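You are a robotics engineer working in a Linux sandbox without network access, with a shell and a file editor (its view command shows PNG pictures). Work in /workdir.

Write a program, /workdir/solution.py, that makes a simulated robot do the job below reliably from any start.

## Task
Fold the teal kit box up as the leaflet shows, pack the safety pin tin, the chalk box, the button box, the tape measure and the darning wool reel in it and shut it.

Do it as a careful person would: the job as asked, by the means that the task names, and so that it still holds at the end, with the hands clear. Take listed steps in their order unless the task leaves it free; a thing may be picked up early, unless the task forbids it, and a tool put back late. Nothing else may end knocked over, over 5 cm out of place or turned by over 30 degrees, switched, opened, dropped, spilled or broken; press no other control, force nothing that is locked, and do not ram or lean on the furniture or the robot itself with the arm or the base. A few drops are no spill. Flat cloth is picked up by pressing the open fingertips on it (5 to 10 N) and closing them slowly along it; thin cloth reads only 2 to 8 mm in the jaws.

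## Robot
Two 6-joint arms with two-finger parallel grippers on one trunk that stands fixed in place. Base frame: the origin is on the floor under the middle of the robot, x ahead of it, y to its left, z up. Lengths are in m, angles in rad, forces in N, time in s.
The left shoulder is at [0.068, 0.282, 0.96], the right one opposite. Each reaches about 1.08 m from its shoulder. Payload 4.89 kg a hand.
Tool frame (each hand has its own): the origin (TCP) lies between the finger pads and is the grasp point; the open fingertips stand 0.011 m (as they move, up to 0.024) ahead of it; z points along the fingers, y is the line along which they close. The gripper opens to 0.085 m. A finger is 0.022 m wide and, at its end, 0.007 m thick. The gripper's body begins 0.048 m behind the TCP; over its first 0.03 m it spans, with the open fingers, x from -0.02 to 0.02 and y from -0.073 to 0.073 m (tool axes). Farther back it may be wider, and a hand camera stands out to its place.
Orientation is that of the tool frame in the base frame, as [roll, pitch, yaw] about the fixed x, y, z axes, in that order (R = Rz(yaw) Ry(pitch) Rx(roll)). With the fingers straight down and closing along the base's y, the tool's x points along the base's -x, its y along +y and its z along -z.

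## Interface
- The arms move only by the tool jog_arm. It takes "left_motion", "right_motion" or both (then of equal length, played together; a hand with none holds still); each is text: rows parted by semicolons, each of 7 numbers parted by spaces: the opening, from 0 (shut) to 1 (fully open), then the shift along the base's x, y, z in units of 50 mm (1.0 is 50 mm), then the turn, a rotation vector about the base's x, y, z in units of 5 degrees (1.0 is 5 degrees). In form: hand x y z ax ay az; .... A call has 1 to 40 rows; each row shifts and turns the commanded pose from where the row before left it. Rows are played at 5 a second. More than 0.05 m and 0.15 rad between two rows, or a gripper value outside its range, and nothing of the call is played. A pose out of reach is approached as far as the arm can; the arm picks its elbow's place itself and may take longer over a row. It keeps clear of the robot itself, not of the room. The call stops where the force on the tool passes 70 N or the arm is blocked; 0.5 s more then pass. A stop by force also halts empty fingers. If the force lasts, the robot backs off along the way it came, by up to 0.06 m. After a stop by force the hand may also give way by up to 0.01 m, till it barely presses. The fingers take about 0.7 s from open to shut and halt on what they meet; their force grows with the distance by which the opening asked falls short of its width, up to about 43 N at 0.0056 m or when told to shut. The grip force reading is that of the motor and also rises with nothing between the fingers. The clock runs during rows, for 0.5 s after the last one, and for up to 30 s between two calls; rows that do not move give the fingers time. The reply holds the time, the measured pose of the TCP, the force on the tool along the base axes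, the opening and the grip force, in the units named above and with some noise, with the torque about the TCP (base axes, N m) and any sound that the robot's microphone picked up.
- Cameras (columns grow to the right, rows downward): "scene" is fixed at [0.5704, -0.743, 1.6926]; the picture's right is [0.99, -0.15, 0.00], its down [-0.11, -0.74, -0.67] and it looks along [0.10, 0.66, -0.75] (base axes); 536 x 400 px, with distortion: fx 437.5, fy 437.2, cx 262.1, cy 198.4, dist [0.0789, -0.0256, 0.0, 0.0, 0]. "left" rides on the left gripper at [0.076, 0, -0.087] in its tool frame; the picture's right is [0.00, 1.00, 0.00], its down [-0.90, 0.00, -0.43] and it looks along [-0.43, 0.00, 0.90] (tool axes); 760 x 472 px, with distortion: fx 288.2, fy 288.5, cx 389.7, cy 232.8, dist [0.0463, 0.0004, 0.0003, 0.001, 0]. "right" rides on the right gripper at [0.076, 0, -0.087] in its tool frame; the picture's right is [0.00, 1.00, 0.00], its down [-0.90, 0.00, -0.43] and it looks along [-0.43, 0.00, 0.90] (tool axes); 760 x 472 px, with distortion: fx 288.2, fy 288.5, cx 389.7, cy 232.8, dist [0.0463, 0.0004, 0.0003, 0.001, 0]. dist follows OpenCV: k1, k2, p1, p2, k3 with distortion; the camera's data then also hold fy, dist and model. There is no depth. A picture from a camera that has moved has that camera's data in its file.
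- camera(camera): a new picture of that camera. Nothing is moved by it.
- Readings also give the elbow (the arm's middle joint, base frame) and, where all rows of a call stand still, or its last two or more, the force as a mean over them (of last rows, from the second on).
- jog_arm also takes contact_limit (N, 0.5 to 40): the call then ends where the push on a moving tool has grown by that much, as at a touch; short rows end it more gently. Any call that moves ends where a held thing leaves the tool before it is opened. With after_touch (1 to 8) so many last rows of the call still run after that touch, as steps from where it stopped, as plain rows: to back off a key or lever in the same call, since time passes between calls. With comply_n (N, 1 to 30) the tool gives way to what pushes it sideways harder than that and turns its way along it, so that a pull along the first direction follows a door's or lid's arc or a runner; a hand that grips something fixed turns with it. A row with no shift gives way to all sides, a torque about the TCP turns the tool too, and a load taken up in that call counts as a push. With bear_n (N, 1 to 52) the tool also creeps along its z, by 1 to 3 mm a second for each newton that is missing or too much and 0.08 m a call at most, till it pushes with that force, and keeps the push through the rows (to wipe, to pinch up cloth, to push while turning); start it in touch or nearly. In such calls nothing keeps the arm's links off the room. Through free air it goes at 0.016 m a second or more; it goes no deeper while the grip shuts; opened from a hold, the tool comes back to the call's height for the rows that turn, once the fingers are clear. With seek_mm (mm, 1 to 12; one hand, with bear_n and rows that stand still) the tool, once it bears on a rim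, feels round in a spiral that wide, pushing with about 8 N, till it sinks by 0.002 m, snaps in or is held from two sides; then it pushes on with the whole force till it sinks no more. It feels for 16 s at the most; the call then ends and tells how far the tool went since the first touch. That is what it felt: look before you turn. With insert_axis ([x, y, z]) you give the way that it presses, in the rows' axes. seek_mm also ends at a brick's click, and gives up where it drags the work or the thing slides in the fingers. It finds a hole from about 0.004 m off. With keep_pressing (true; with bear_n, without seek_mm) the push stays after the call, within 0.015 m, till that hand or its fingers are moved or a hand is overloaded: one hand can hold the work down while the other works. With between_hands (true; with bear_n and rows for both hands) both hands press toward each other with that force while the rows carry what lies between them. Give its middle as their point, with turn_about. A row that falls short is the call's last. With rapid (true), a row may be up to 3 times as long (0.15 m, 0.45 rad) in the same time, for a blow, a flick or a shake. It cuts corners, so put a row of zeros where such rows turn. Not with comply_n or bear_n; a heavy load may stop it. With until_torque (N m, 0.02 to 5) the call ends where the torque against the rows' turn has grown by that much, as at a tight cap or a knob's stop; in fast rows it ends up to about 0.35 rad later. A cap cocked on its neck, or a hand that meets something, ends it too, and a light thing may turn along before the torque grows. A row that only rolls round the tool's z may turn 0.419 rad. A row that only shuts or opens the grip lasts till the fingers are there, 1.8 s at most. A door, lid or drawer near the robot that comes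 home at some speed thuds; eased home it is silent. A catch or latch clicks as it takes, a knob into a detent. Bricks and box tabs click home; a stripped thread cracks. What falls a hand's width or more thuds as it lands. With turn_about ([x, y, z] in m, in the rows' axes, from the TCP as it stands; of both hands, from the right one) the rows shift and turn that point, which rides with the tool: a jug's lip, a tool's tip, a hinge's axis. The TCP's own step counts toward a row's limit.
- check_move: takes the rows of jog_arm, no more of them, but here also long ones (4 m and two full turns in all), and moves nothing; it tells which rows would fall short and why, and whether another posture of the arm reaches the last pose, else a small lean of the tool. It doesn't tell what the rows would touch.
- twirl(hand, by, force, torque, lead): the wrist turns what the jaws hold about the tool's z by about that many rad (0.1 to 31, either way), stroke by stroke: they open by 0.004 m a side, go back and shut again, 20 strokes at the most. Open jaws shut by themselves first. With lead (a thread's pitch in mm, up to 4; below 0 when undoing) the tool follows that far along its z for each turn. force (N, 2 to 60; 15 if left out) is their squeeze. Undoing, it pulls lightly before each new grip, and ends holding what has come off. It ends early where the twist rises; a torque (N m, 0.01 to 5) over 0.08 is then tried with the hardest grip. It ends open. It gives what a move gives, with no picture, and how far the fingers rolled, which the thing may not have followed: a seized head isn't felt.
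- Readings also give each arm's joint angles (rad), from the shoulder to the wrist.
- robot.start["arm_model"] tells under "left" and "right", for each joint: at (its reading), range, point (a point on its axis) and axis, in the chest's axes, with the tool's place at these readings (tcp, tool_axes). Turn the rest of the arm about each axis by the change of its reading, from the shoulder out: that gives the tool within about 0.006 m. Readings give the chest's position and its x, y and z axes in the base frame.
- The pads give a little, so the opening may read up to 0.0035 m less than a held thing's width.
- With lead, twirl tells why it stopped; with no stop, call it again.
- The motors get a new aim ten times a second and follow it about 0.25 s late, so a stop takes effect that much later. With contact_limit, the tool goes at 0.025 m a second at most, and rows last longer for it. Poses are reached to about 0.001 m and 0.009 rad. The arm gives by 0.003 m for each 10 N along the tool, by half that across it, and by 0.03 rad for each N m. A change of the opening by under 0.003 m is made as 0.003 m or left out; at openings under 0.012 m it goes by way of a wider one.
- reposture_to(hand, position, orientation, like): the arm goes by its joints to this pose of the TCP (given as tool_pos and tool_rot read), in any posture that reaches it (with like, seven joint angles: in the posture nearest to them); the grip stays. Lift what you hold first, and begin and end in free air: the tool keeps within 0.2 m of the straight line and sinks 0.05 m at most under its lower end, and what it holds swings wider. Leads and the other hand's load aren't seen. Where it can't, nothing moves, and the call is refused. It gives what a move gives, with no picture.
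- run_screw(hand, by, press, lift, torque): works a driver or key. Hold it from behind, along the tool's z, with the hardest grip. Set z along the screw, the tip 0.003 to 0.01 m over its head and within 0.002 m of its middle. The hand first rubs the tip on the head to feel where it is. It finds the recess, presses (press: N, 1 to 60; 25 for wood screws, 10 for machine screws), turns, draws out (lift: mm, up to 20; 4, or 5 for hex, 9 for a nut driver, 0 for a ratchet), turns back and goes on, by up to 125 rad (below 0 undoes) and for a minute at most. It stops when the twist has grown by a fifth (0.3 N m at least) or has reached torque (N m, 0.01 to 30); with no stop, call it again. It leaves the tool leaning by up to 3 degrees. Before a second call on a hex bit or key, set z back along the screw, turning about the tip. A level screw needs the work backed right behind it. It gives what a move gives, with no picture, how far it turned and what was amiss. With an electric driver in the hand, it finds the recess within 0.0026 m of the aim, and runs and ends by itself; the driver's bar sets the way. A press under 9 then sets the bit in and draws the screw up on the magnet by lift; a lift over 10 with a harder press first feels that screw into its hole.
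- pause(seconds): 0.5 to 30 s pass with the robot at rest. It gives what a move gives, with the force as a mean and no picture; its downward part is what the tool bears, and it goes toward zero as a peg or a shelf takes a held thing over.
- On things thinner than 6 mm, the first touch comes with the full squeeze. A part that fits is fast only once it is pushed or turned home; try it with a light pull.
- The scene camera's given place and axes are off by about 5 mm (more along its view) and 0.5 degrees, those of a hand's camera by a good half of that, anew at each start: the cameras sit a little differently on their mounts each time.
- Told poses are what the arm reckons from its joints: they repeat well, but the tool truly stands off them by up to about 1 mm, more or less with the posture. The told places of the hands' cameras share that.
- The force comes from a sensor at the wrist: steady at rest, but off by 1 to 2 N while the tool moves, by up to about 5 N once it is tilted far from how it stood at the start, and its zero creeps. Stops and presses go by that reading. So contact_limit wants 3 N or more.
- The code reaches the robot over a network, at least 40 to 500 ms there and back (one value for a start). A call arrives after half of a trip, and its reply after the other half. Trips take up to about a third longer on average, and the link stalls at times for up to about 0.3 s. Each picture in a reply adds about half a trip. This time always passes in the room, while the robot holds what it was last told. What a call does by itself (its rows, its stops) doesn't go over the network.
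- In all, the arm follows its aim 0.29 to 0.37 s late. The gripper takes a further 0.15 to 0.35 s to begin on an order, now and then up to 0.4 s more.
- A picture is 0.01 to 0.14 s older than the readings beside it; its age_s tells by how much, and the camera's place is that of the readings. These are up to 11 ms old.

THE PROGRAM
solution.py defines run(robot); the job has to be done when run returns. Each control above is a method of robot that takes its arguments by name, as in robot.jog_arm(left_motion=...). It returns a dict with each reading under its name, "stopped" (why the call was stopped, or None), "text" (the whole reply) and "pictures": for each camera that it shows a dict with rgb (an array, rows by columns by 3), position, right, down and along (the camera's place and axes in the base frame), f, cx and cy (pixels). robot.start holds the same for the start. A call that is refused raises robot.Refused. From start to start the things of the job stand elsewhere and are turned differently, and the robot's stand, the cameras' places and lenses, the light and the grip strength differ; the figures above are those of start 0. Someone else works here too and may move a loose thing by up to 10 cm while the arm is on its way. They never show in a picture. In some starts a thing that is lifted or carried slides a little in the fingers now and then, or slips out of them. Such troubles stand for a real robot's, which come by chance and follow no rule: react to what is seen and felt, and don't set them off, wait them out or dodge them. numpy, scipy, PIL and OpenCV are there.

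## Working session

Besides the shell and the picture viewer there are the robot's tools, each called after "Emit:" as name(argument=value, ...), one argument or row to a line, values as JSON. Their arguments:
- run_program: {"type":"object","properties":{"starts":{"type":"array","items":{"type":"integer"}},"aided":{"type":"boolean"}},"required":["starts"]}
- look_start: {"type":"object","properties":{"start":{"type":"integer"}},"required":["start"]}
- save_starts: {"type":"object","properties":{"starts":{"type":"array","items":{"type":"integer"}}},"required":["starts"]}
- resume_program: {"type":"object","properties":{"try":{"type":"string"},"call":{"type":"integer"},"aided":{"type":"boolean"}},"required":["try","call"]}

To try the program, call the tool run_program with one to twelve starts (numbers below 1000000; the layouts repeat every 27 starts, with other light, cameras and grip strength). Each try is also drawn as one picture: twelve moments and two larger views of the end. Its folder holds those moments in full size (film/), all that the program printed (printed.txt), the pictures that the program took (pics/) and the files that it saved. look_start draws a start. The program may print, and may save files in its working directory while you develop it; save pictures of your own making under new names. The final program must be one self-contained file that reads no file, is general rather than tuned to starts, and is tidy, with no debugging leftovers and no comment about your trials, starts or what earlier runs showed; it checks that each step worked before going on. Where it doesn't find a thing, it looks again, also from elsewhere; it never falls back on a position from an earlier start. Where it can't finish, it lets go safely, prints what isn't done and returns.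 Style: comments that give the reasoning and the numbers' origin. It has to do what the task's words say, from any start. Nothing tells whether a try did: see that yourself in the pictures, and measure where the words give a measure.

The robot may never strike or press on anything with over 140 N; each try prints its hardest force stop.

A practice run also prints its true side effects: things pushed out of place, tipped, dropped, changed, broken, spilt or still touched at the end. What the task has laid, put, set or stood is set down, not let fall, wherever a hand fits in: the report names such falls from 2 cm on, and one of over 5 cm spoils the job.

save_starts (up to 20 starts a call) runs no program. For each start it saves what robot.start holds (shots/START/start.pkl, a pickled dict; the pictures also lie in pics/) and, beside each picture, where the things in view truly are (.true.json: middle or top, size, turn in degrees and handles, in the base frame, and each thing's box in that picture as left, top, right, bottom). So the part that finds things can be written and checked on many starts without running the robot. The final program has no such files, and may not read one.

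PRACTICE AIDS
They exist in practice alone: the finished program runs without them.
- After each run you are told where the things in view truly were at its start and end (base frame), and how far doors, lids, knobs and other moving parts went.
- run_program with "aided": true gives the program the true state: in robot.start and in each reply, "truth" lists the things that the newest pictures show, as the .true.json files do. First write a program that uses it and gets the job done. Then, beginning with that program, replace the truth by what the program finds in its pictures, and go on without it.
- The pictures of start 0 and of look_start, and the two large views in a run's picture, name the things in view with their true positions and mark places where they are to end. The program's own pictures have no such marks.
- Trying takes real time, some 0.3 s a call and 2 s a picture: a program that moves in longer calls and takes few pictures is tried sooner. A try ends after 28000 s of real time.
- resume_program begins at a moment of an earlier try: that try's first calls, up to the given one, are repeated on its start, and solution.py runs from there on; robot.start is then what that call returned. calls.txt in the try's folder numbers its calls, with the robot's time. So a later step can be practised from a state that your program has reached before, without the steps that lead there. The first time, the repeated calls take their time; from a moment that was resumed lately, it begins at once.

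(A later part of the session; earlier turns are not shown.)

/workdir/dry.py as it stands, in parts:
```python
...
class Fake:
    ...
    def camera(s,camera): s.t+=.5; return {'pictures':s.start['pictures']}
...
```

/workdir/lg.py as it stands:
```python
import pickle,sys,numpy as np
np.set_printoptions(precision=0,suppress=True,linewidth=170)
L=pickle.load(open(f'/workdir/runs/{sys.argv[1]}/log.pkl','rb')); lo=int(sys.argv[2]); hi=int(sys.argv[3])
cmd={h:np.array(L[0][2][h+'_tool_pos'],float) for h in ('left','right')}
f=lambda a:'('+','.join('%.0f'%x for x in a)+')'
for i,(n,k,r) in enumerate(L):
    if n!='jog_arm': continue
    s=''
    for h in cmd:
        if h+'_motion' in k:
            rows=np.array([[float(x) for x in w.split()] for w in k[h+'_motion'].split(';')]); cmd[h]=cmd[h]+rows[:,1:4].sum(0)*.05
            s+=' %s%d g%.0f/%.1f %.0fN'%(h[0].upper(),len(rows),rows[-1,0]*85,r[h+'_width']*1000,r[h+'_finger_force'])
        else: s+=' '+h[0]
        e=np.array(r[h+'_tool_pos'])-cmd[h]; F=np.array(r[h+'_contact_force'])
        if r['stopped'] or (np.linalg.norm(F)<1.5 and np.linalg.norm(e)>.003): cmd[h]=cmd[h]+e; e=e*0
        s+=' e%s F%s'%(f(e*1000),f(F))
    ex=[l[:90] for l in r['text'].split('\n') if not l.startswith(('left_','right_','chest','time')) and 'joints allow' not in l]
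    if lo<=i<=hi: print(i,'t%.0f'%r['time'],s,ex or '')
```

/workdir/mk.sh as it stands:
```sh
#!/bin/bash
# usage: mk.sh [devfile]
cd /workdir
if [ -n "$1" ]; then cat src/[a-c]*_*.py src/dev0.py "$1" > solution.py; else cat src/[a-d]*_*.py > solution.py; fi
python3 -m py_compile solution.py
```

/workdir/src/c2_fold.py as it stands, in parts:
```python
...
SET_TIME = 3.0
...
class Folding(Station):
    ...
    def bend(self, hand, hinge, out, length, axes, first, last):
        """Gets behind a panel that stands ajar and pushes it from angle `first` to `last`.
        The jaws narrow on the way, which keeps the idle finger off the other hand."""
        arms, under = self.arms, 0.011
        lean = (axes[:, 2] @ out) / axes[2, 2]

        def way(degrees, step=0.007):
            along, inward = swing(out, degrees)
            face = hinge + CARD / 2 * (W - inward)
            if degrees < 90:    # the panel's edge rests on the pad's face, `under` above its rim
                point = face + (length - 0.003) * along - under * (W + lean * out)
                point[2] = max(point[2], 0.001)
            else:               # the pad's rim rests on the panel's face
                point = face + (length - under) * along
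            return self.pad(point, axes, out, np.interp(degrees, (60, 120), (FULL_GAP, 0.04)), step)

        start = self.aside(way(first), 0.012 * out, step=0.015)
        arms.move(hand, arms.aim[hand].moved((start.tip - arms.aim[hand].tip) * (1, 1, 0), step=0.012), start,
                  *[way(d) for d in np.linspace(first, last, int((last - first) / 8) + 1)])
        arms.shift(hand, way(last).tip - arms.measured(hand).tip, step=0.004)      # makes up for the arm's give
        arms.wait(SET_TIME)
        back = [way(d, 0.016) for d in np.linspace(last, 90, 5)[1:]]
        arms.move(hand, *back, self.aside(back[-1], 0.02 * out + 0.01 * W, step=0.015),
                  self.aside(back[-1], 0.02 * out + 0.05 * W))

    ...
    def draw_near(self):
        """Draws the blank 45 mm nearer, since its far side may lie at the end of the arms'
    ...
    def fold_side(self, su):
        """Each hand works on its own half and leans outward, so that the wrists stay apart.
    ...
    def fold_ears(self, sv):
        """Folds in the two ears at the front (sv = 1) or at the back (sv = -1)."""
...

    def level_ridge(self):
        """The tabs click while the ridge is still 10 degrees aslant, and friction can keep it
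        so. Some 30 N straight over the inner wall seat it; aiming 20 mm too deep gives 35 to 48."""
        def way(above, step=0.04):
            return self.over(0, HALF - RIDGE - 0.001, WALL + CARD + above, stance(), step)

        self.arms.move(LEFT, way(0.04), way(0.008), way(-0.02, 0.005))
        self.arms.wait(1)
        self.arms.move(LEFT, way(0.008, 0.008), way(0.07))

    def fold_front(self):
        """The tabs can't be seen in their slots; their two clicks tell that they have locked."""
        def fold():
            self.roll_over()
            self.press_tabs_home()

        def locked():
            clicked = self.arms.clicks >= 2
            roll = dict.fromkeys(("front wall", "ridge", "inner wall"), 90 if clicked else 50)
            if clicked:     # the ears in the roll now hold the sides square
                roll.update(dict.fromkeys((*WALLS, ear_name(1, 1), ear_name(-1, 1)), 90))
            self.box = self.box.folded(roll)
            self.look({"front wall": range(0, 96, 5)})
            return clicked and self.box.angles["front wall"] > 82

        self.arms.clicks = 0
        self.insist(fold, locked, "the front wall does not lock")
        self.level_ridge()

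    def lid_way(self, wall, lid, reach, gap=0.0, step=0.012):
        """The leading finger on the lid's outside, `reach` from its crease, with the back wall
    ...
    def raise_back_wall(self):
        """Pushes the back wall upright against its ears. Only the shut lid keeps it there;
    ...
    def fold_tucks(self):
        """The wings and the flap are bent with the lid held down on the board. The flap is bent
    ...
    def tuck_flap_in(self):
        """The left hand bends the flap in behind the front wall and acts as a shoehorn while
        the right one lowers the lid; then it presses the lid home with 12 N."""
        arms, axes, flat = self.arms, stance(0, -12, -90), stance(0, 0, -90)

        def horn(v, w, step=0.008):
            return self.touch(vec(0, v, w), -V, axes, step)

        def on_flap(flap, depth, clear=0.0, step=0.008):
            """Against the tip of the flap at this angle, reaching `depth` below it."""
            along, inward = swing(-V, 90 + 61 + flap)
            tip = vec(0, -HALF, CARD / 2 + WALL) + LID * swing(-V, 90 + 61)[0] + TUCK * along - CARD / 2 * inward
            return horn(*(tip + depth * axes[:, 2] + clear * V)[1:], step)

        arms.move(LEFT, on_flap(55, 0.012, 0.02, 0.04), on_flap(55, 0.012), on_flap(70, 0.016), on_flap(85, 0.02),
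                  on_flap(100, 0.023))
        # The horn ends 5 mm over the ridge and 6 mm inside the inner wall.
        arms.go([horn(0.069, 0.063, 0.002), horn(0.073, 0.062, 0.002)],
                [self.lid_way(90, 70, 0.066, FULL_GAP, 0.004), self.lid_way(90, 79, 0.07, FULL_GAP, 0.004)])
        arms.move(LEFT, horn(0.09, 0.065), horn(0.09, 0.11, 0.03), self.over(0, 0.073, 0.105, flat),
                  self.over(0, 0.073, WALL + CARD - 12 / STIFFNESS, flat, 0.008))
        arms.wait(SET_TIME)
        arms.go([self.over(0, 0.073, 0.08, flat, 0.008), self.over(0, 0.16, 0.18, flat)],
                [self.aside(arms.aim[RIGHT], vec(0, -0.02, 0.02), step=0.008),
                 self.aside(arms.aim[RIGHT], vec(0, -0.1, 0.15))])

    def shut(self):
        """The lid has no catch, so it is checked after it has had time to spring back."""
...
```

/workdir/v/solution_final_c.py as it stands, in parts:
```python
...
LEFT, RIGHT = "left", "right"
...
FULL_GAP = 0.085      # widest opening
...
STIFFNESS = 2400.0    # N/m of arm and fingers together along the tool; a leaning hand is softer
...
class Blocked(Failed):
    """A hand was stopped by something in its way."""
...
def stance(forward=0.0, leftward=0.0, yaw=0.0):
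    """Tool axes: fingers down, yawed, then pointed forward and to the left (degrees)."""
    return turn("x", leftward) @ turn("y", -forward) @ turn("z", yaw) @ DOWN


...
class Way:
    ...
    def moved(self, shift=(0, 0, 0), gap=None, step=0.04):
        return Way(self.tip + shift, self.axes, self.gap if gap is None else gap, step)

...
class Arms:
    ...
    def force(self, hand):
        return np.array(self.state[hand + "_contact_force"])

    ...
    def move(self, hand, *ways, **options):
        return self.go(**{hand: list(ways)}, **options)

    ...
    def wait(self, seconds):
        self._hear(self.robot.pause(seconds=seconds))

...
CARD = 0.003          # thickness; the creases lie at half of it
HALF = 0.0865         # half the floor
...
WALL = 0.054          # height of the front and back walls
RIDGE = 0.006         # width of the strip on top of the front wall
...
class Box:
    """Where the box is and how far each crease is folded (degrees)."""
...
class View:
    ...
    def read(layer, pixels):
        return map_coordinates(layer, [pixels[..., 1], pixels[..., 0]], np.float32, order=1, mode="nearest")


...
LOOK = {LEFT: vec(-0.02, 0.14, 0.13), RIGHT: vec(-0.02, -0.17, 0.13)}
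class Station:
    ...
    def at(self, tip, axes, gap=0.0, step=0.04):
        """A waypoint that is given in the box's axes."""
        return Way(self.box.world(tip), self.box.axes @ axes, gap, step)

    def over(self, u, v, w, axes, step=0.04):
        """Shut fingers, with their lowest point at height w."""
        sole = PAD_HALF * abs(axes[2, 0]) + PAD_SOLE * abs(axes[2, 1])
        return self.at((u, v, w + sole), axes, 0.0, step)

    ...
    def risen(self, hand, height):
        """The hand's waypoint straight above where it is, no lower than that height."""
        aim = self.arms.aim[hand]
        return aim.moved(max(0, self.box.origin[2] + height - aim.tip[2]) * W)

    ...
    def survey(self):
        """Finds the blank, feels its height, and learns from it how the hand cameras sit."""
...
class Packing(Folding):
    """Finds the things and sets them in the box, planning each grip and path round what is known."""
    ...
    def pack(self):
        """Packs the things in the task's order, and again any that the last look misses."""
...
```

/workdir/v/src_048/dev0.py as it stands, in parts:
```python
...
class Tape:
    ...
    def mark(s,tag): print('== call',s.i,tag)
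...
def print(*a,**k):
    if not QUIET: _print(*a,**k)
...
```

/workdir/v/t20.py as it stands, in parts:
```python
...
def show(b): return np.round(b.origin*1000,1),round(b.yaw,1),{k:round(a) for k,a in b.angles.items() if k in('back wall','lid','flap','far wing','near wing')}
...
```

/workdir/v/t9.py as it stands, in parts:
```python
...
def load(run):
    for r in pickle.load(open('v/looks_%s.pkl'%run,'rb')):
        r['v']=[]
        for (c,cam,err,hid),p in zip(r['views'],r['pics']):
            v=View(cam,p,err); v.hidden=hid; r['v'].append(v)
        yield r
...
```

View /workdir/v/m326b.png

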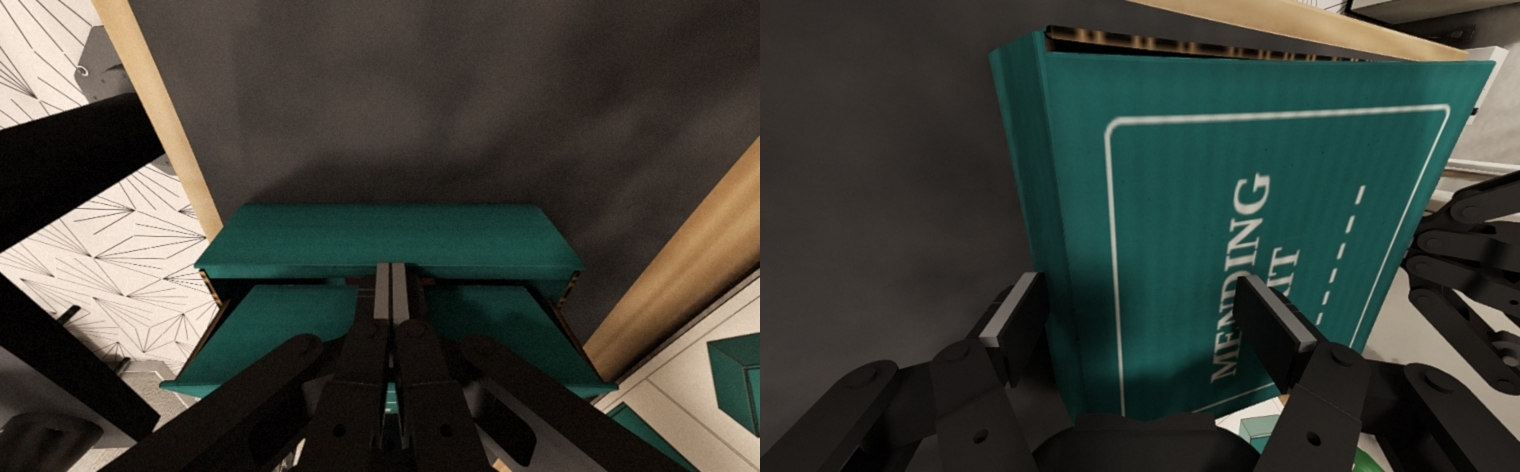

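```bash
cd /workdir; python3 - <<'E'
import glob,pickle,numpy as np
for f in sorted(glob.glob('/workdir/runs/0[45]*/log.pkl')):
    if int(f.split('/')[-2][:3])<43: continue
    L=pickle.load(open(f,'rb'))
    out=[]
    for i,(n,k,r) in enumerate(L):
        if n!='jog_arm': continue
        th={t['name'][13:]:t for t in r.get('truth',[])}
        if 'lid' in th and 'lid flap' in th and th['lid']['now']>55 :
            out.append('c%d bw%.0f L%.1f F%.0f fl%s fr%s'%(i,th['back wall']['now'] if 'back wall' in th else -1,th['lid']['now'],th['lid flap']['now'],np.round(r['left_contact_force']).astype(int).tolist(),np.round(r['right_contact_force']).astype(int).tolist()))
    if out: print(f.split('/')[-2],' | '.join(out[2:5]))
E
```

```text
043_start1 c504 bw88 L91.9 F88 fl[0, 1, 7] fr[1, -1, 1]
043_start15 c484 bw88 L92.3 F87 fl[-1, 0, 7] fr[0, 1, -2]
043_start22 c482 bw88 L92.1 F88 fl[-1, -1, 8] fr[2, 0, 1]
044_start0 c317 bw88 L91.6 F87 fl[-2, 1, 10] fr[0, 0, -1] | c321 bw88 L91.7 F87 fl[0, 0, 0] fr[0, 0, 0]
044_start2 c332 bw90 L89.6 F89 fl[-1, 0, 10] fr[-1, 2, 0] | c336 bw90 L89.7 F89 fl[1, 0, 0] fr[1, -1, 0]
044_start22 c307 bw88 L91.6 F87 fl[0, -1, 9] fr[1, 0, -1] | c311 bw88 L91.7 F87 fl[0, -1, 0] fr[1, 0, 1]
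044_start29 c306 bw88 L91.7 F88 fl[-2, 0, 8] fr[0, -2, 2] | c310 bw88 L92.6 F87 fl[0, 0, -1] fr[0, -1, 1]
046_start1 c345 bw90 L75.8 F97 fl[1, 0, -1] fr[1, -2, 2] | c346 bw90 L90.3 F90 fl[0, 1, 7] fr[2, -3, 1] | c350 bw88 L92.5 F87 fl[1, 0, -1] fr[0, 0, 0]
046_start15 c310 bw88 L92.4 F87 fl[-2, 0, 10] fr[-1, 1, -2] | c314 bw88 L92.6 F86 fl[-1, 0, 0] fr[0, 0, 0]
046_start7 c307 bw88 L92.5 F87 fl[-2, 0, 9] fr[-1, 0, -2] | c311 bw88 L92.6 F87 fl[0, 0, 0] fr[0, -1, 0]
046_start8 c310 bw88 L92.3 F87 fl[-1, 0, 9] fr[-2, 0, -2] | c314 bw88 L92.4 F87 fl[0, 0, 1] fr[0, 0, 0]
047_start10 c308 bw88 L91.8 F88 fl[-2, 0, 8] fr[2, 0, 0] | c312 bw88 L92.1 F88 fl[0, 0, 0] fr[1, 1, 0]
047_start6 c309 bw88 L92.5 F87 fl[-1, 0, 8] fr[2, 0, 0] | c313 bw88 L92.5 F87 fl[0, 0, 0] fr[1, 1, 1]
047_start9 c309 bw88 L92.0 F88 fl[0, 0, 9] fr[0, 0, 1] | c313 bw88 L92.1 F88 fl[1, 0, 0] fr[1, 1, 1]
```

```bash
cd /workdir && python3 - <<'E'
import glob,pickle,numpy as np
for f in sorted(glob.glob('/workdir/runs/0[45]*/log.pkl')):
    if int(f.split('/')[-2][:3])<44: continue
    L=pickle.load(open(f,'rb'))
    rows=[]
    for i,(n,k,r) in enumerate(L):
        if n!='jog_arm': continue
        th={t['name'][13:]:t for t in r.get('truth',[])}
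        rows.append((i,k,r,th))
    idx=[j for j,(i,k,r,th) in enumerate(rows) if 'left_motion' in k and 'right_motion' in k and i>250 and 'lid' in th and 62<th['lid']['now']<86]
    for j in idx:
        s=f.split('/')[-2]
        for i,k,r,th in rows[j-2:j+1]:
            g=lambda n: th[n]['now'] if n in th else -1
            s+=' | c%d bw%.1f L%.1f F%.0f fr%s'%(i,g('back wall'),g('lid'),g('lid flap'),np.round(r['right_contact_force']).astype(int).tolist())
        print(s, 'fl',np.round(r['left_contact_force']).astype(int).tolist())
E
```

```text
044_start0 | c314 bw90.5 L59.0 F-1 fr[-1, -2, 0] | c315 bw90.4 L58.9 F99 fr[-1, -1, 0] | c316 bw90.5 L74.4 F105 fr[1, -1, 3] fl [0, 2, 0]
044_start2 | c329 bw90.5 L58.0 F-1 fr[-1, 1, 0] | c330 bw90.4 L57.7 F97 fr[-1, 2, 1] | c331 bw90.5 L73.3 F107 fr[-2, 0, 4] fl [1, 2, 0]
044_start22 | c304 bw90.5 L59.3 F-1 fr[1, 0, 2] | c305 bw90.3 L59.4 F100 fr[1, 0, 2] | c306 bw90.5 L74.5 F106 fr[2, -1, 6] fl [0, 0, 0]
044_start29 | c303 bw90.5 L59.6 F-1 fr[0, -3, 4] | c304 bw90.3 L59.8 F99 fr[0, -3, 4] | c305 bw90.5 L75.1 F106 fr[0, -4, 7] fl [0, 2, 0]
046_start1 | c342 bw90.5 L59.3 F-1 fr[1, -2, 3] | c343 bw90.3 L59.4 F98 fr[1, -3, 3] | c344 bw90.5 L74.9 F105 fr[1, -3, 6] fl [2, 2, -1]
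046_start15 | c307 bw90.5 L58.7 F-1 fr[0, 1, -2] | c308 bw90.4 L58.7 F96 fr[0, 1, -2] | c309 bw90.5 L74.2 F104 fr[-1, 0, 2] fl [-1, 1, 1]
046_start7 | c304 bw90.5 L58.3 F-1 fr[-2, -1, -2] | c305 bw90.4 L58.2 F96 fr[-2, 0, -1] | c306 bw90.5 L74.4 F105 fr[-2, -2, 2] fl [0, 1, 1]
046_start8 | c307 bw90.5 L58.9 F-1 fr[-2, 1, -1] | c308 bw90.3 L58.9 F99 fr[-2, 1, -1] | c309 bw90.5 L74.1 F106 fr[-2, -1, 3] fl [1, 1, 1]
047_start10 | c305 bw90.5 L58.7 F-1 fr[2, -1, 2] | c306 bw90.4 L58.7 F97 fr[2, -1, 2] | c307 bw90.5 L74.9 F104 fr[1, -3, 4] fl [0, 2, 0]
047_start6 | c306 bw90.5 L58.8 F-1 fr[2, -2, 1] | c307 bw90.4 L58.2 F96 fr[1, -2, 2] | c308 bw90.5 L74.6 F105 fr[1, -2, 3] fl [0, 1, 0]
047_start9 | c306 bw90.5 L58.9 F-1 fr[-1, -1, 4] | c307 bw90.4 L58.7 F97 fr[-1, 0, 4] | c308 bw90.5 L74.4 F104 fr[1, -1, 5] fl [0, 1, -1]
```

```bash
cd /workdir && python3 - <<'E'
p='src/c2_fold.py'
s=open(p).read()
old=s[s.index('        arms.move(LEFT, horn(0.09, 0.065), horn(0.09, 0.11, 0.03), self.over(0, 0.073, 0.105, flat),'):s.index('        arms.wait(SET_TIME)\n        arms.go([self.over(0, 0.073, 0.08')]
new='''        # The open finger gives, so the lid stays 5 degrees short of its aim. At 80 degrees the
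        # flap's tip is 15 mm down the inner wall, and can't spring back onto the ridge.
        arms.go([horn(0.078, 0.062, 0.002)], [self.lid_way(90, 86, 0.073, FULL_GAP, 0.003)])
        arms.move(LEFT, horn(0.09, 0.065), horn(0.09, 0.11, 0.03), self.over(0, 0.073, 0.105, flat))
        if arms.move(LEFT, self.over(0, 0.073, WALL + CARD - 12 / STIFFNESS, flat, 0.008), contact_limit=25):
            raise Blocked("the lid has caught on a wall")
'''
s=s.replace(old,new)
open(p,'w').write(s)
E
cat > v/dev_d.py <<'E'
RESUME=[]
def angs(job):
    th={t['name'][13:]:t for t in job.arms.state.get('truth',[])}
    return ' '.join('%s=%.1f'%(''.join(w[0] for w in n.split()),th[n]['now']) for n in ('back wall','lid','lid flap') if n in th)
@(lambda f:f)
def dev(robot):
    j=Packing(robot); a=j.arms
    try:
        j.survey(); j.draw_near()
        j.fold_side(1); j.fold_side(-1); j.fold_ears(-1); j.fold_ears(1)
        j.fold_front(); j.raise_back_wall(); j.fold_tucks()
        j.pack(); robot.mark('packed')
        go=a.go
        def f(left=None,right=None,**o):
            r=go(left,right,**o)
            print('c%d'%robot.i,r,angs(j),np.round(a.force(LEFT)).astype(int),np.round(a.force(RIGHT)).astype(int))
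            return r
        a.go=f
        j.shut()
    except Failed as e: print('FAILED c%d'%robot.i,str(e)[:150])
E
./mk.sh v/dev_d.py && diff <(cat src/[a-d]*_*.py) v/solution_final_c.py
```

```text
1292,1297c1292,1293
<         # The open finger gives, so the lid stays 5 degrees short of its aim. At 80 degrees the
<         # flap's tip is 15 mm down the inner wall, and can't spring back onto the ridge.
<         arms.go([horn(0.078, 0.062, 0.002)], [self.lid_way(90, 86, 0.073, FULL_GAP, 0.003)])
<         arms.move(LEFT, horn(0.09, 0.065), horn(0.09, 0.11, 0.03), self.over(0, 0.073, 0.105, flat))
<         if arms.move(LEFT, self.over(0, 0.073, WALL + CARD - 12 / STIFFNESS, flat, 0.008), contact_limit=25):
<             raise Blocked("the lid has caught on a wall")
---
>         arms.move(LEFT, horn(0.09, 0.065), horn(0.09, 0.11, 0.03), self.over(0, 0.073, 0.105, flat),
>                   self.over(0, 0.073, WALL + CARD - 12 / STIFFNESS, flat, 0.008))
```

Emit:
run_program(
  starts=[326,2,8],
  aided=true,
)

```text
start 326: the program ran to its end; ended at 608 s after 333 calls; force stops 0; side effects: none; picture: runs/057_start326/film.png
truly, at the start (base frame, m): teal kit box middle [0.765, 0.132, 0.91], turned 180.0 degrees; safety pin tin middle [0.765, 0.425, 0.918], turned -86.0 degrees; teal kit box inside top [0.765, 0.13, 0.912], turned 180.0 degrees; chalk box middle [0.68, 0.425, 0.917], turned -93.0 degrees; button box middle [0.72, -0.305, 0.918], turned -85.0 degrees; tape measure middle [0.85, 0.425, 0.918], turned -90.0 degrees; darning wool reel middle [0.82, -0.305, 0.919], turned -90.0 degrees; teal kit box right front ear middle [0.652, 0.244, 0.91], turned to -0.0 degrees (shut 90.0, open 0.0); teal kit box right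 side middle [0.652, 0.132, 0.91], turned to -0.0 degrees (shut 90.0, open 0.0); teal kit box right lid wing middle [0.662, -0.093, 0.91], turned to 0.0 degrees (shut 90.0, open 0.0); teal kit box right back ear middle [0.652, 0.019, 0.91], turned to 0.0 degrees (shut 90.0, open 0.0); teal kit box inner wall middle [0.765, 0.304, 0.91], turned to -0.0 degrees (shut 90.0, open 0.0); teal kit box wall top middle [0.765, 0.275, 0.91], turned to -0.0 degrees (shut 90.0, open 0.0); teal kit box front wall middle [0.765, 0.245, 0.91], turned to -0.0 degrees (shut 90.0, open 0.0)
truly, at the end (base frame, m): teal kit box middle [0.729, 0.132, 0.91], turned -179.0 degrees; teal kit box wall top middle [0.728, 0.215, 0.963], turned to 93.2 degrees (shut 90.0, open 0.0); teal kit box front wall middle [0.728, 0.219, 0.937], turned to 89.5 degrees (shut 90.0, open 0.0); teal kit box lid flap middle [0.728, 0.207, 0.941], turned to 87.8 degrees (shut 90.0, open 0.0); teal kit box right front ear middle [0.67, 0.214, 0.937], turned to 89.6 degrees (shut 90.0, open 0.0); teal kit box inner wall middle [0.728, 0.212, 0.937], turned to 86.1 degrees (shut 90.0, open 0.0); teal kit box back wall middle [0.73, 0.044, 0.937], turned to 88.2 degrees (shut 90.0, open 0.0); teal kit box right back ear middle [0.673, 0.048, 0.937], turned to 89.5 degrees (shut 90.0, open 0.0); teal kit box lid middle [0.729, 0.125, 0.963], turned to 92.0 degrees (shut 90.0, open 0.0); teal kit box right lid wing middle [0.646, 0.127, 0.943], turned to 88.0 degrees (shut 90.0, open 0.0); teal kit box right side middle [0.642, 0.131, 0.937], turned to 89.6 degrees (shut 90.0, open 0.0); teal kit box left lid wing middle [0.812, 0.13, 0.943], turned to 88.0 degrees (shut 90.0, open 0.0); teal kit box left side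 middle [0.816, 0.133, 0.937], turned to 89.6 degrees (shut 90.0, open 0.0); black project board middle [0.766, 0.06, 0.904], turned -90.0 degrees; leaflet middle [1.068, 0.09, 1.037], turned -94.0 degrees; clothes brush middle [0.96, 0.56, 0.918], turned -176.0 degrees
truly, parts that move: teal kit box right front ear turns from 90 (shut) to 0 (open) degrees: -0 at the start, -50.2 to 145.7 on the way, 89.6 at the end; teal kit box right side turns from 90 (shut) to 0 (open) degrees: -0 at the start, -0 to 152.6 on the way, 89.6 at the end; teal kit box right lid wing turns from 90 (shut) to 0 (open) degrees: 0 at the start, 0 to 146.9 on the way, 88 at the end; teal kit box right back ear turns from 90 (shut) to 0 (open) degrees: 0 at the start, -50.1 to 145.5 on the way, 89.5 at the end; teal kit box inner wall turns from 90 (shut) to 0 (open) degrees: -0 at the start, -0 to 109.3 on the way, 86.1 at the end; teal kit box wall top turns from 90 (shut) to 0 (open) degrees: -0 at the start, -0 to 97.5 on the way, 93.2 at the end; teal kit box front wall turns from 90 (shut) to 0 (open) degrees: -0 at the start, -0 to 90.8 on the way, 89.5 at the end; teal kit box lid turns from 90 (shut) to 0 (open) degrees: 0 at the start, -0.1 to 92 on the way, 92 at the end
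== call 316 packed
c317 False l=3.4 lf=59.3 [0 0 0] [ 0 -1  0]
c320 False l=3.4 lf=59.3 [-1  1  0] [-1  0 -2]
c321 False bw=90.5 l=57.4 [-1  1  0] [ 1 -2  0]
c322 False bw=90.5 l=58.0 [-1 -1  0] [ 0 -2  0]
c323 False bw=90.4 l=58.0 lf=94.5 [0 2 1] [-1 -1  0]
c324 False bw=90.5 l=74.8 lf=103.0 [-1  2  0] [-2 -3  2]
c325 False bw=90.5 l=82.0 lf=95.8 [-1  0  0] [ 0 -2  1]
c326 False bw=90.5 l=82.3 lf=95.6 [0 0 0] [ 0 -1  2]
c327 False bw=88.2 l=91.9 lf=87.9 [-1  1  9] [ 0  0 -1]
c329 False bw=88.2 lf=87.8 [0 1 0] [ 0  0 -2]
c331 False bw=88.2 l=92.0 lf=87.8 [0 1 0] [ 1  0 -1]
== call 333 end

start 2: the program ran to its end; ended at 622 s after 355 calls; force stops 0; side effects: none; picture: runs/057_start2/film.png
truly, at the start (base frame, m): teal kit box middle [0.765, 0.132, 0.91], turned 180.0 degrees; safety pin tin middle [0.765, 0.425, 0.918], turned -86.0 degrees; teal kit box inside top [0.765, 0.13, 0.912], turned 180.0 degrees; chalk box middle [0.68, 0.425, 0.917], turned -93.0 degrees; button box middle [0.72, -0.305, 0.918], turned -85.0 degrees; tape measure middle [0.85, 0.425, 0.918], turned -90.0 degrees; darning wool reel middle [0.82, -0.305, 0.919], turned -90.0 degrees; teal kit box right lid wing middle [0.662, -0.093, 0.91], turned to 0.0 degrees (shut 90.0, open 0.0); teal kit box right back ear middle [0.652, 0.019, 0.91], turned to 0.0 degrees (shut 90.0, open 0.0); teal kit box lid flap middle [0.765, -0.193, 0.91], turned to 0.0 degrees (shut 90.0, open 0.0); teal kit box lid middle [0.765, -0.09, 0.91], turned to 0.0 degrees (shut 90.0, open 0.0); teal kit box right front ear middle [0.652, 0.244, 0.91], turned to -0.0 degrees (shut 90.0, open 0.0); teal kit box right side middle [0.652, 0.132, 0.91], turned to -0.0 degrees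 (shut 90.0, open 0.0); teal kit box back wall middle [0.765, 0.018, 0.91], turned to -0.0 degrees (shut 90.0, open 0.0); black project board middle [0.765, 0.06, 0.904], turned -90.0 degrees; teal kit box wall top middle [0.765, 0.275, 0.91], turned to -0.0 degrees (shut 90.0, open 0.0)
truly, at the end (base frame, m): teal kit box middle [0.732, 0.129, 0.91], turned -180.0 degrees; teal kit box wall top middle [0.732, 0.212, 0.963], turned to 90.8 degrees (shut 90.0, open 0.0); teal kit box front wall middle [0.732, 0.216, 0.937], turned to 89.5 degrees (shut 90.0, open 0.0); teal kit box lid flap middle [0.732, 0.204, 0.941], turned to 88.1 degrees (shut 90.0, open 0.0); teal kit box right front ear middle [0.674, 0.212, 0.937], turned to 89.6 degrees (shut 90.0, open 0.0); teal kit box inner wall middle [0.732, 0.209, 0.937], turned to 88.7 degrees (shut 90.0, open 0.0); teal kit box lid middle [0.732, 0.122, 0.963], turned to 91.5 degrees (shut 90.0, open 0.0); teal kit box back wall middle [0.732, 0.041, 0.937], turned to 88.6 degrees (shut 90.0, open 0.0); teal kit box right back ear middle [0.675, 0.045, 0.937], turned to 89.5 degrees (shut 90.0, open 0.0); teal kit box right lid wing middle [0.649, 0.126, 0.943], turned to 87.9 degrees (shut 90.0, open 0.0); teal kit box right side middle [0.645, 0.129, 0.937], turned to 89.3 degrees (shut 90.0, open 0.0); teal kit box left lid wing middle [0.815, 0.126, 0.943], turned to 87.9 degrees (shut 90.0, open 0.0); teal kit box left side middle [0.819, 0.129, 0.937], turned to 89.3 degrees (shut 90.0, open 0.0); black project board middle [0.767, 0.06, 0.904], turned -90.0 degrees; leaflet middle [1.068, 0.09, 1.037], turned -94.0 degrees; clothes brush middle [0.96, 0.56, 0.918], turned -176.0 degrees
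truly, parts that move: teal kit box right lid wing turns from 90 (shut) to 0 (open) degrees: 0 at the start, 0 to 147.8 on the way, 87.9 at the end; teal kit box right back ear turns from 90 (shut) to 0 (open) degrees: 0 at the start, -50.6 to 143.7 on the way, 89.5 at the end; teal kit box lid flap turns from 90 (shut) to 0 (open) degrees: 0 at the start, -0.7 to 106.1 on the way, 88.1 at the end; teal kit box lid turns from 90 (shut) to 0 (open) degrees: 0 at the start, 0 to 91.5 on the way, 91.5 at the end; teal kit box right front ear turns from 90 (shut) to 0 (open) degrees: -0 at the start, -50.6 to 145.5 on the way, 89.6 at the end; teal kit box right side turns from 90 (shut) to 0 (open) degrees: -0 at the start, -0 to 152.6 on the way, 89.3 at the end; teal kit box back wall turns from 90 (shut) to 0 (open) degrees: -0 at the start, -0.2 to 90.5 on the way, 88.6 at the end; teal kit box wall top turns from 90 (shut) to 0 (open) degrees: -0 at the start, -0 to 95.4 on the way, 90.8 at the end
== call 338 packed
c339 False l=0.7 lf=47.1 [0 0 0] [1 0 0]
c342 False l=0.8 lf=47.1 [4 0 0] [-2  3 -2]
c343 False bw=90.5 l=57.6 [4 1 0] [-1  2  0]
c344 False bw=90.5 l=57.8 [ 4 -1  0] [-1  2  0]
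c345 False bw=90.5 l=56.3 lf=93.9 [0 2 0] [-2  2  2]
c346 False bw=90.5 l=73.9 lf=106.1 [1 2 0] [-2  0  3]
c347 False bw=90.5 l=80.3 lf=96.5 [ 1  1 -1] [-2 -1  4]
c348 False bw=90.5 l=82.4 lf=95.6 [0 0 0] [-1  0  1]
c349 False bw=88.7 l=91.4 lf=88.2 [-1  0  7] [0 2 0]
c351 False bw=88.6 lf=88.1 [0 0 0] [-1  2 -1]
c353 False bw=88.6 l=91.5 lf=88.1 [ 0 -1  0] [1 1 0]
== call 355 end

start 8: the program ran to its end; ended at 247 s after 96 calls; force stops 1, the hardest at 70 N; side effects: kit box roll is still touched; picture: runs/057_start8/film.png
truly, at the start (base frame, m): teal kit box middle [0.765, 0.082, 0.91], turned 180.0 degrees; safety pin tin middle [0.765, 0.375, 0.918], turned -86.0 degrees; teal kit box inside top [0.765, 0.08, 0.912], turned 180.0 degrees; chalk box middle [0.68, 0.375, 0.917], turned -93.0 degrees; button box middle [0.72, -0.355, 0.918], turned -85.0 degrees; tape measure middle [0.85, 0.375, 0.918], turned -90.0 degrees; darning wool reel middle [0.82, -0.355, 0.919], turned -90.0 degrees; teal kit box right back ear middle [0.652, -0.031, 0.91], turned to 0.0 degrees (shut 90.0, open 0.0); teal kit box right lid wing middle [0.662, -0.143, 0.91], turned to 0.0 degrees (shut 90.0, open 0.0); teal kit box right side middle [0.652, 0.082, 0.91], turned to -0.0 degrees (shut 90.0, open 0.0); teal kit box right front ear middle [0.652, 0.194, 0.91], turned to -0.0 degrees (shut 90.0, open 0.0); teal kit box lid middle [0.765, -0.14, 0.91], turned to 0.0 degrees (shut 90.0, open 0.0); teal kit box back wall middle [0.765, -0.032, 0.91], turned to -0.0 degrees (shut 90.0, open 0.0); black project board middle [0.765, 0.01, 0.904], turned -90.0 degrees; teal kit box lid flap middle [0.765, -0.243, 0.91], turned to 0.0 degrees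 (shut 90.0, open 0.0); teal kit box inner wall middle [0.765, 0.254, 0.91], turned to -0.0 degrees (shut 90.0, open 0.0)
truly, at the end (base frame, m): teal kit box middle [0.722, 0.084, 0.91], turned -179.0 degrees; safety pin tin middle [0.766, 0.375, 0.918], turned -86.0 degrees; teal kit box inside top [0.722, 0.083, 0.912], turned -179.0 degrees; chalk box middle [0.681, 0.375, 0.917], turned -93.0 degrees; button box middle [0.721, -0.355, 0.918], turned -85.0 degrees; tape measure middle [0.851, 0.375, 0.918], turned -90.0 degrees; darning wool reel middle [0.821, -0.355, 0.919], turned -90.0 degrees; teal kit box wall top middle [0.721, 0.168, 0.963], turned to 94.9 degrees (shut 90.0, open 0.0); teal kit box inner wall middle [0.721, 0.164, 0.937], turned to 84.4 degrees (shut 90.0, open 0.0); teal kit box front wall middle [0.721, 0.171, 0.937], turned to 89.5 degrees (shut 90.0, open 0.0); teal kit box right front ear middle [0.664, 0.167, 0.937], turned to 89.6 degrees (shut 90.0, open 0.0); teal kit box right side middle [0.636, 0.083, 0.937], turned to 89.9 degrees (shut 90.0, open 0.0); teal kit box left side middle [0.809, 0.086, 0.937], turned to 89.9 degrees (shut 90.0, open 0.0); teal kit box right back ear middle [0.666, -0.002, 0.937], turned to 84.4 degrees (shut 90.0, open 0.0); teal kit box lid middle [0.725, -0.137, 0.91], turned to -0.0 degrees (shut 90.0, open 0.0); teal kit box back wall middle [0.724, -0.029, 0.91], turned to 0.0 degrees (shut 90.0, open 0.0)
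truly, parts that move: teal kit box right back ear turns from 90 (shut) to 0 (open) degrees: 0 at the start, -47.1 to 146 on the way, 84.4 at the end; teal kit box right lid wing turns from 90 (shut) to 0 (open) degrees: 0 at the start, 0 to 0 on the way, 0 at the end; teal kit box right side turns from 90 (shut) to 0 (open) degrees: -0 at the start, -0 to 151.7 on the way, 89.9 at the end; teal kit box right front ear turns from 90 (shut) to 0 (open) degrees: -0 at the start, -47.1 to 147.4 on the way, 89.6 at the end; teal kit box lid turns from 90 (shut) to 0 (open) degrees: 0 at the start, -0.6 to 0 on the way, -0 at the end; teal kit box back wall turns from 90 (shut) to 0 (open) degrees: -0 at the start, -0 to -0 on the way, 0 at the end; teal kit box lid flap turns from 90 (shut) to 0 (open) degrees: 0 at the start, 0 to 0 on the way, 0 at the end; teal kit box inner wall turns from 90 (shut) to 0 (open) degrees: -0 at the start, -0 to 106.7 on the way, 84.4 at the end
FAILED c96 stopped in row 9 (left hand): the force on the tool passed its limit at 70 N (the readings are from after the stop); the commanded pose is now the mea
== call 96 end
```

```bash
cd /workdir; python3 lg.py 057_start8 84 96 | cut -c1-330; for s in 326 2; do python3 lg.py 057_start$s 92 102 | grep -E " L9 | L8 | L10 " | cut -c1-200; done; python3 - <<'E'
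import pickle,numpy as np
for s in ('057_start8','057_start326','057_start2','054_start219'):
    try: L=pickle.load(open(f'/workdir/runs/{s}/log.pkl','rb'))
    except Exception as e: print(s,e); continue
    for i,(n,k,r) in enumerate(L[:110]):
        if i>85 and n in('jog_arm','pause'):
            th={t['name'][13:]:t for t in r.get('truth',[])}
            if abs(r['left_contact_force'][2])>20 and r['left_width']<0.002: print(s,i,n,np.round(r['left_tool_pos'],4),r['left_contact_force'],{n:th[n]['now'] for n in ('front wall','wall top','inner wall') if n in th}, r['stopped'])
E
```

```text
84 t221  L8 g36/38.0 6N e(-1,2,5) F(0,6,10) r e(1,-1,11) F(-0,-1,22) 
85 t223  L7 g8/19.5 21N e(-1,-1,2) F(-0,-1,3) R7 g0/0.0 19N e(0,0,-1) F(-1,1,-2) 
86 t227  l e(-1,-0,1) F(-0,-0,4) R10 g0/0.0 20N e(-0,-0,-2) F(-1,1,-0) 
87 t228  L1 g8/9.2 5N e(-1,-0,1) F(0,-1,4) r e(-0,-0,-2) F(-1,1,-0) 
88 t231  l e(-1,-0,0) F(3,0,0) R11 g0/0.0 14N e(-1,-1,23) F(-3,-5,40) ['heard: click, click']
90 t235  l e(-1,-0,1) F(-1,-1,0) R4 g0/0.0 19N e(0,-1,-1) F(-0,0,-1) 
91 t237  l e(-1,-0,1) F(-0,-0,1) R5 g0/0.0 20N e(-0,-0,-1) F(-1,1,0) 
92 t239  L4 g85/84.8 0N e(-1,-1,0) F(0,-0,0) r e(-0,-0,-1) F(-1,1,-0) 
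93 t241  L8 g0/0.0 18N e(-1,-0,0) F(-0,-0,0) R8 g0/0.0 19N e(-0,0,-1) F(-1,0,-0) 
96 t247  L9 g0/0.0 0N e(-0,-0,0) F(-1,-3,5) r e(-0,-0,-0) F(-0,0,-0) ['stops so far: 1, the hardest at 70 N', 'stopped in row 9 (left hand): the force on the tool passed its limit at 70 N (the readings']
93 t224  L8 g0/0.0 22N e(1,-0,-0) F(0,-0,0) R8 g0/0.0 20N e(-1,-0,-0) F(-0,0,-0) 
96 t229  L9 g0/0.0 22N e(1,-1,18) F(-3,-1,36) r e(-2,-1,1) F(1,-0,0) 
93 t224  L8 g0/0.0 19N e(-2,-0,0) F(-0,-0,-0) R8 g0/0.0 19N e(0,-0,-1) F(0,0,-0) 
96 t229  L9 g0/0.0 19N e(-2,-1,17) F(-5,-1,36) r e(-1,-0,-0) F(1,-0,-0) 
057_start326 96 jog_arm [0.7232 0.2105 0.9879] [-3.4, -0.7, 36.4] {'front wall': 89.5, 'wall top': 94.9, 'inner wall': 84.3} None
057_start326 97 pause [0.7232 0.2105 0.9879] [-3.4, -0.7, 36.4] {'front wall': 89.5, 'wall top': 94.9, 'inner wall': 84.3} None
057_start326 99 jog_arm [ 0.7256 -0.0447  0.9342] [-5.9, 0.7, 32.4] {} None
057_start326 100 jog_arm [ 0.7257 -0.0447  0.9342] [-5.9, 0.9, 33.0] {} None
057_start326 101 jog_arm [ 0.7257 -0.0447  0.9342] [-5.2, 0.7, 32.5] {} None
057_start326 102 jog_arm [ 0.7257 -0.0448  0.9342] [-5.4, 0.9, 32.6] {} None
057_start326 103 jog_arm [ 0.7258 -0.0448  0.9342] [-5.2, 0.4, 32.5] {} None
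057_start326 104 jog_arm [ 0.7258 -0.0448  0.9342] [-4.7, 0.6, 32.8] {} None
057_start326 105 jog_arm [ 0.7259 -0.0448  0.9342] [-3.6, 0.4, 31.9] {} None
057_start326 106 jog_arm [ 0.7261 -0.0446  0.9341] [-2.9, 0.2, 31.8] {} None
057_start326 107 jog_arm [ 0.7262 -0.0446  0.9341] [-3.5, 0.9, 32.6] {} None
057_start326 108 jog_arm [ 0.7263 -0.0446  0.9341] [-2.6, -0.2, 32.0] {} None
057_start2 96 jog_arm [0.7249 0.2095 0.9873] [-5.0, -0.7, 35.5] {'front wall': 89.8, 'wall top': 94.7, 'inner wall': 84.6} None
057_start2 97 pause [0.7249 0.2095 0.9873] [-4.7, -0.9, 36.0] {'front wall': 89.8, 'wall top': 94.8, 'inner wall': 84.6} None
057_start2 99 jog_arm [ 0.7254 -0.0456  0.9335] [-3.5, 1.0, 32.0] {} None
057_start2 100 jog_arm [ 0.7255 -0.0456  0.9335] [-3.3, 1.0, 32.0] {} None
057_start2 101 jog_arm [ 0.7255 -0.0456  0.9335] [-3.5, 1.2, 31.7] {} None
057_start2 102 jog_arm [ 0.7256 -0.0456  0.9335] [-3.0, 0.6, 31.8] {} None
057_start2 103 jog_arm [ 0.7256 -0.0456  0.9335] [-3.3, 0.7, 31.6] {} None
057_start2 104 jog_arm [ 0.7256 -0.0456  0.9335] [-3.4, 0.3, 31.3] {} None
057_start2 105 jog_arm [ 0.7257 -0.0456  0.9335] [-1.8, 0.2, 31.1] {} None
057_start2 106 jog_arm [ 0.7261 -0.0457  0.9335] [-1.4, 0.3, 31.4] {} None
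057_start2 107 jog_arm [ 0.7263 -0.0458  0.9335] [-1.4, 0.6, 31.5] {} None
057_start2 108 jog_arm [ 0.7264 -0.0458  0.9335] [-0.8, -0.2, 31.4] {} None
```

```bash
cd /workdir && ls runs/054_start219; head -3 runs/054_start219/calls.txt; tail -3 runs/054_start219/calls.txt; cat runs/054_start219/printed.txt | cut -c1-200 | tail -14; tail -30 runs/054_start219/solution.py; python3 - <<'E'
import pickle,numpy as np
for s in ('057_start8','057_start326','057_start2'):
    L=pickle.load(open(f'/workdir/runs/{s}/log.pkl','rb'))
    for i in (92,95,96,98):
        if i<len(L):
            th={t['name'][13:]:t for t in L[i][2].get('truth',[])}
            print(s,i,{n:th[n]['now'] for n in ('front wall','wall top','inner wall') if n in th})
E
```

```text
calls.txt
film
film.png
log.pkl
pics
printed.txt
solution.py
1 0.2 s camera
2 0.6 s camera
3 1.2 s camera
122 293.1 s pause
123 293.4 s camera
124 293.9 s camera
start ([0.721, 0.083, 0.91], -180.0) [('front wall', 89.6, [0.721, 0.17, 0.937]), ('wall top', 78.4, [0.721, 0.166, 0.964]), ('inner wall', 100.7, [0.721, 0.162, 0.939])]
15 l t260 [-0.2 79.3 56.9] e [-0.2 -0.2  6.2] F [-1.9  0.3 14.1] w 0.0
after 15 ([0.721, 0.083, 0.91], -180.0) [('front wall', 89.6, [0.721, 0.17, 0.937]), ('wall top', 78.7, [0.721, 0.166, 0.964]), ('inner wall', 100.4, [0.721, 0.162, 0.939])]
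25 l t266 [ 0.  78.8 56.9] e [ 0.  -0.7 10.4] F [-1.2 -1.  20.7] w 0.0
after 25 ([0.721, 0.083, 0.911], -180.0) [('front wall', 89.6, [0.721, 0.169, 0.937]), ('wall top', 79.7, [0.721, 0.166, 0.964]), ('inner wall', 99.4, [0.721, 0.162, 0.939])]
35 l t273 [-0.4 78.3 55.8] e [-0.4 -1.2 13.4] F [-4.7 -3.  27. ] w 0.0
after 35 ([0.721, 0.083, 0.911], -180.0) [('front wall', 89.5, [0.721, 0.17, 0.937]), ('wall top', 88.1, [0.721, 0.166, 0.964]), ('inner wall', 91.1, [0.721, 0.162, 0.938])]
48 l t280 [-0.  78.4 55.1] e [-0.  -1.1 18.1] F [-5.9 -2.  35.6] w 0.0
after 48 ([0.722, 0.083, 0.911], -180.0) [('front wall', 89.5, [0.721, 0.169, 0.937]), ('wall top', 93.4, [0.721, 0.166, 0.963]), ('inner wall', 85.8, [0.721, 0.162, 0.937])]
later ([0.722, 0.083, 0.911], -180.0) [('front wall', 89.5, [0.721, 0.169, 0.937]), ('wall top', 93.4, [0.721, 0.166, 0.963]), ('inner wall', 85.8, [0.721, 0.162, 0.937])]
== call 27 end
        for w in left or right:
            r=go(**{h:[w]},**o); m=a.measured(h)
            print('c%d'%job.robot.i,h[0],np.round(job.box.local(m.tip)*1000).astype(int),'F',np.round(a.force(h)).astype(int),'w%.1f'%(a.width(h)*1000),angs(job,keys))
        return r
    a.go=f
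def guarded(f):
    def g(robot):
        try: f(robot)
        except Failed as e: print('FAILED c%d'%robot.i,str(e)[:150])
    return g
RESUME=[]
def dev(robot):
    j=Packing(robot); a=j.arms
    def truth():
        th={}
        for c in ('left','right'):
            for t in robot.camera(camera=c).get('truth',[]): th[t['name']]=t
        return th
    def rep(tag):
        th=truth(); b=th.get('teal kit box')
        print(tag,b and (b['centre'],b['yaw']),[(n,th['teal kit box '+n]['now'],th['teal kit box '+n]['centre']) for n in ('front wall','wall top','inner wall') if 'teal kit box '+n in th]); return b
    b=rep('start'); j.box=Box((*b['centre'][:2],.9095),b['yaw']%360-180)
    a.aim[LEFT]=a.aim[LEFT].moved(gap=FULL_GAP); a.aim[RIGHT]=a.aim[RIGHT].moved(gap=0)
    a.go([j.risen(LEFT,.09)],[j.at(LOOK[RIGHT],stance())])
    v=HALF-RIDGE-.001; top=WALL+CARD
    a.move(LEFT,j.over(0,v,.09,stance()))
    for f in (15,25,35,48):
        a.move(LEFT,j.over(0,v,top+.008,stance()),j.over(0,v,top-f/STIFFNESS,stance(),.005)); a.wait(1)
        show(j,LEFT,f); a.move(LEFT,j.over(0,v,top+.015,stance(),.008)); rep('after %d'%f)
    a.wait(10); rep('later')
057_start8 92 {'front wall': 89.5, 'wall top': 93.7, 'inner wall': 85.5}
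057_start8 95 {'front wall': 89.5, 'wall top': 93.7, 'inner wall': 85.5}
057_start8 96 {'front wall': 89.5, 'wall top': 94.9, 'inner wall': 84.4}
057_start326 92 {'front wall': 89.5, 'wall top': 93.6, 'inner wall': 85.6}
057_start326 95 {'front wall': 89.5, 'wall top': 93.6, 'inner wall': 85.6}
057_start326 96 {'front wall': 89.5, 'wall top': 94.9, 'inner wall': 84.3}
057_start326 98 {'front wall': 89.5, 'wall top': 94.9, 'inner wall': 84.3}
057_start2 92 {'front wall': 89.5, 'wall top': 93.6, 'inner wall': 85.6}
057_start2 95 {'front wall': 89.5, 'wall top': 93.6, 'inner wall': 85.6}
057_start2 96 {'front wall': 89.8, 'wall top': 94.7, 'inner wall': 84.6}
057_start2 98 {'front wall': 89.5, 'wall top': 94.8, 'inner wall': 84.4}
```

```bash
cd /workdir && python3 - <<'E'
p='src/c2_fold.py'
s=open(p).read()
old=s[s.index('    def level_ridge(self):'):s.index('    def fold_front(self):')]
new='''    def level_ridge(self):
        """The tabs click while the ridge is still 10 degrees aslant, and friction can keep it
        so. Some 30 N straight over the inner wall seat it. The arm gives 10 to 15 mm at that."""
        def way(above, step=0.04):
            return self.over(0, HALF - RIDGE - 0.001, WALL + CARD + above, stance(), step)

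        self.arms.move(LEFT, way(0.04), way(0.006))
        self.arms.move(LEFT, way(-0.018, 0.002), contact_limit=32)
        self.arms.move(LEFT, way(0.008, 0.008), way(0.07))

'''
open(p,'w').write(s.replace(old,new))
E
cat > v/dev_r.py <<'E'
RESUME=[]
def dev(robot):
    j=Packing(robot); a=j.arms
    def rep(tag):
        th={}
        for c in ('left','right'):
            for t in robot.camera(camera=c).get('truth',[]): th[t['name']]=t
        b=th.get('teal kit box')
        print(tag,[(n,th['teal kit box '+n]['now']) for n in ('front wall','wall top','inner wall') if 'teal kit box '+n in th]); return b
    b=rep('start'); j.box=Box((*b['centre'][:2],.909),b['yaw']%360-180)
    a.aim[RIGHT]=a.aim[RIGHT].moved(gap=0)
    a.go([j.risen(LEFT,.09),j.at(LOOK[LEFT],stance())],[j.at(LOOK[RIGHT],stance())])
    go=a.go
    def f(left=None,right=None,**o):
        r=go(left,right,**o); show(j,LEFT,str(r)+' '+str(a.state['stopped'])[:130]); return r
    a.go=f
    j.level_ridge(); rep('after')
E
./mk.sh v/dev_r.py; sed -n 96,99p runs/054_start219/calls.txt; sed -n 92,96p runs/057_start8/calls.txt
```

```text
96 249.6 s jog_arm
97 251.7 s jog_arm
98 252.0 s camera
99 252.5 s camera
92 238.8 s jog_arm
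93 241.2 s jog_arm
94 241.5 s camera
95 241.9 s camera
96 247.0 s jog_arm
```

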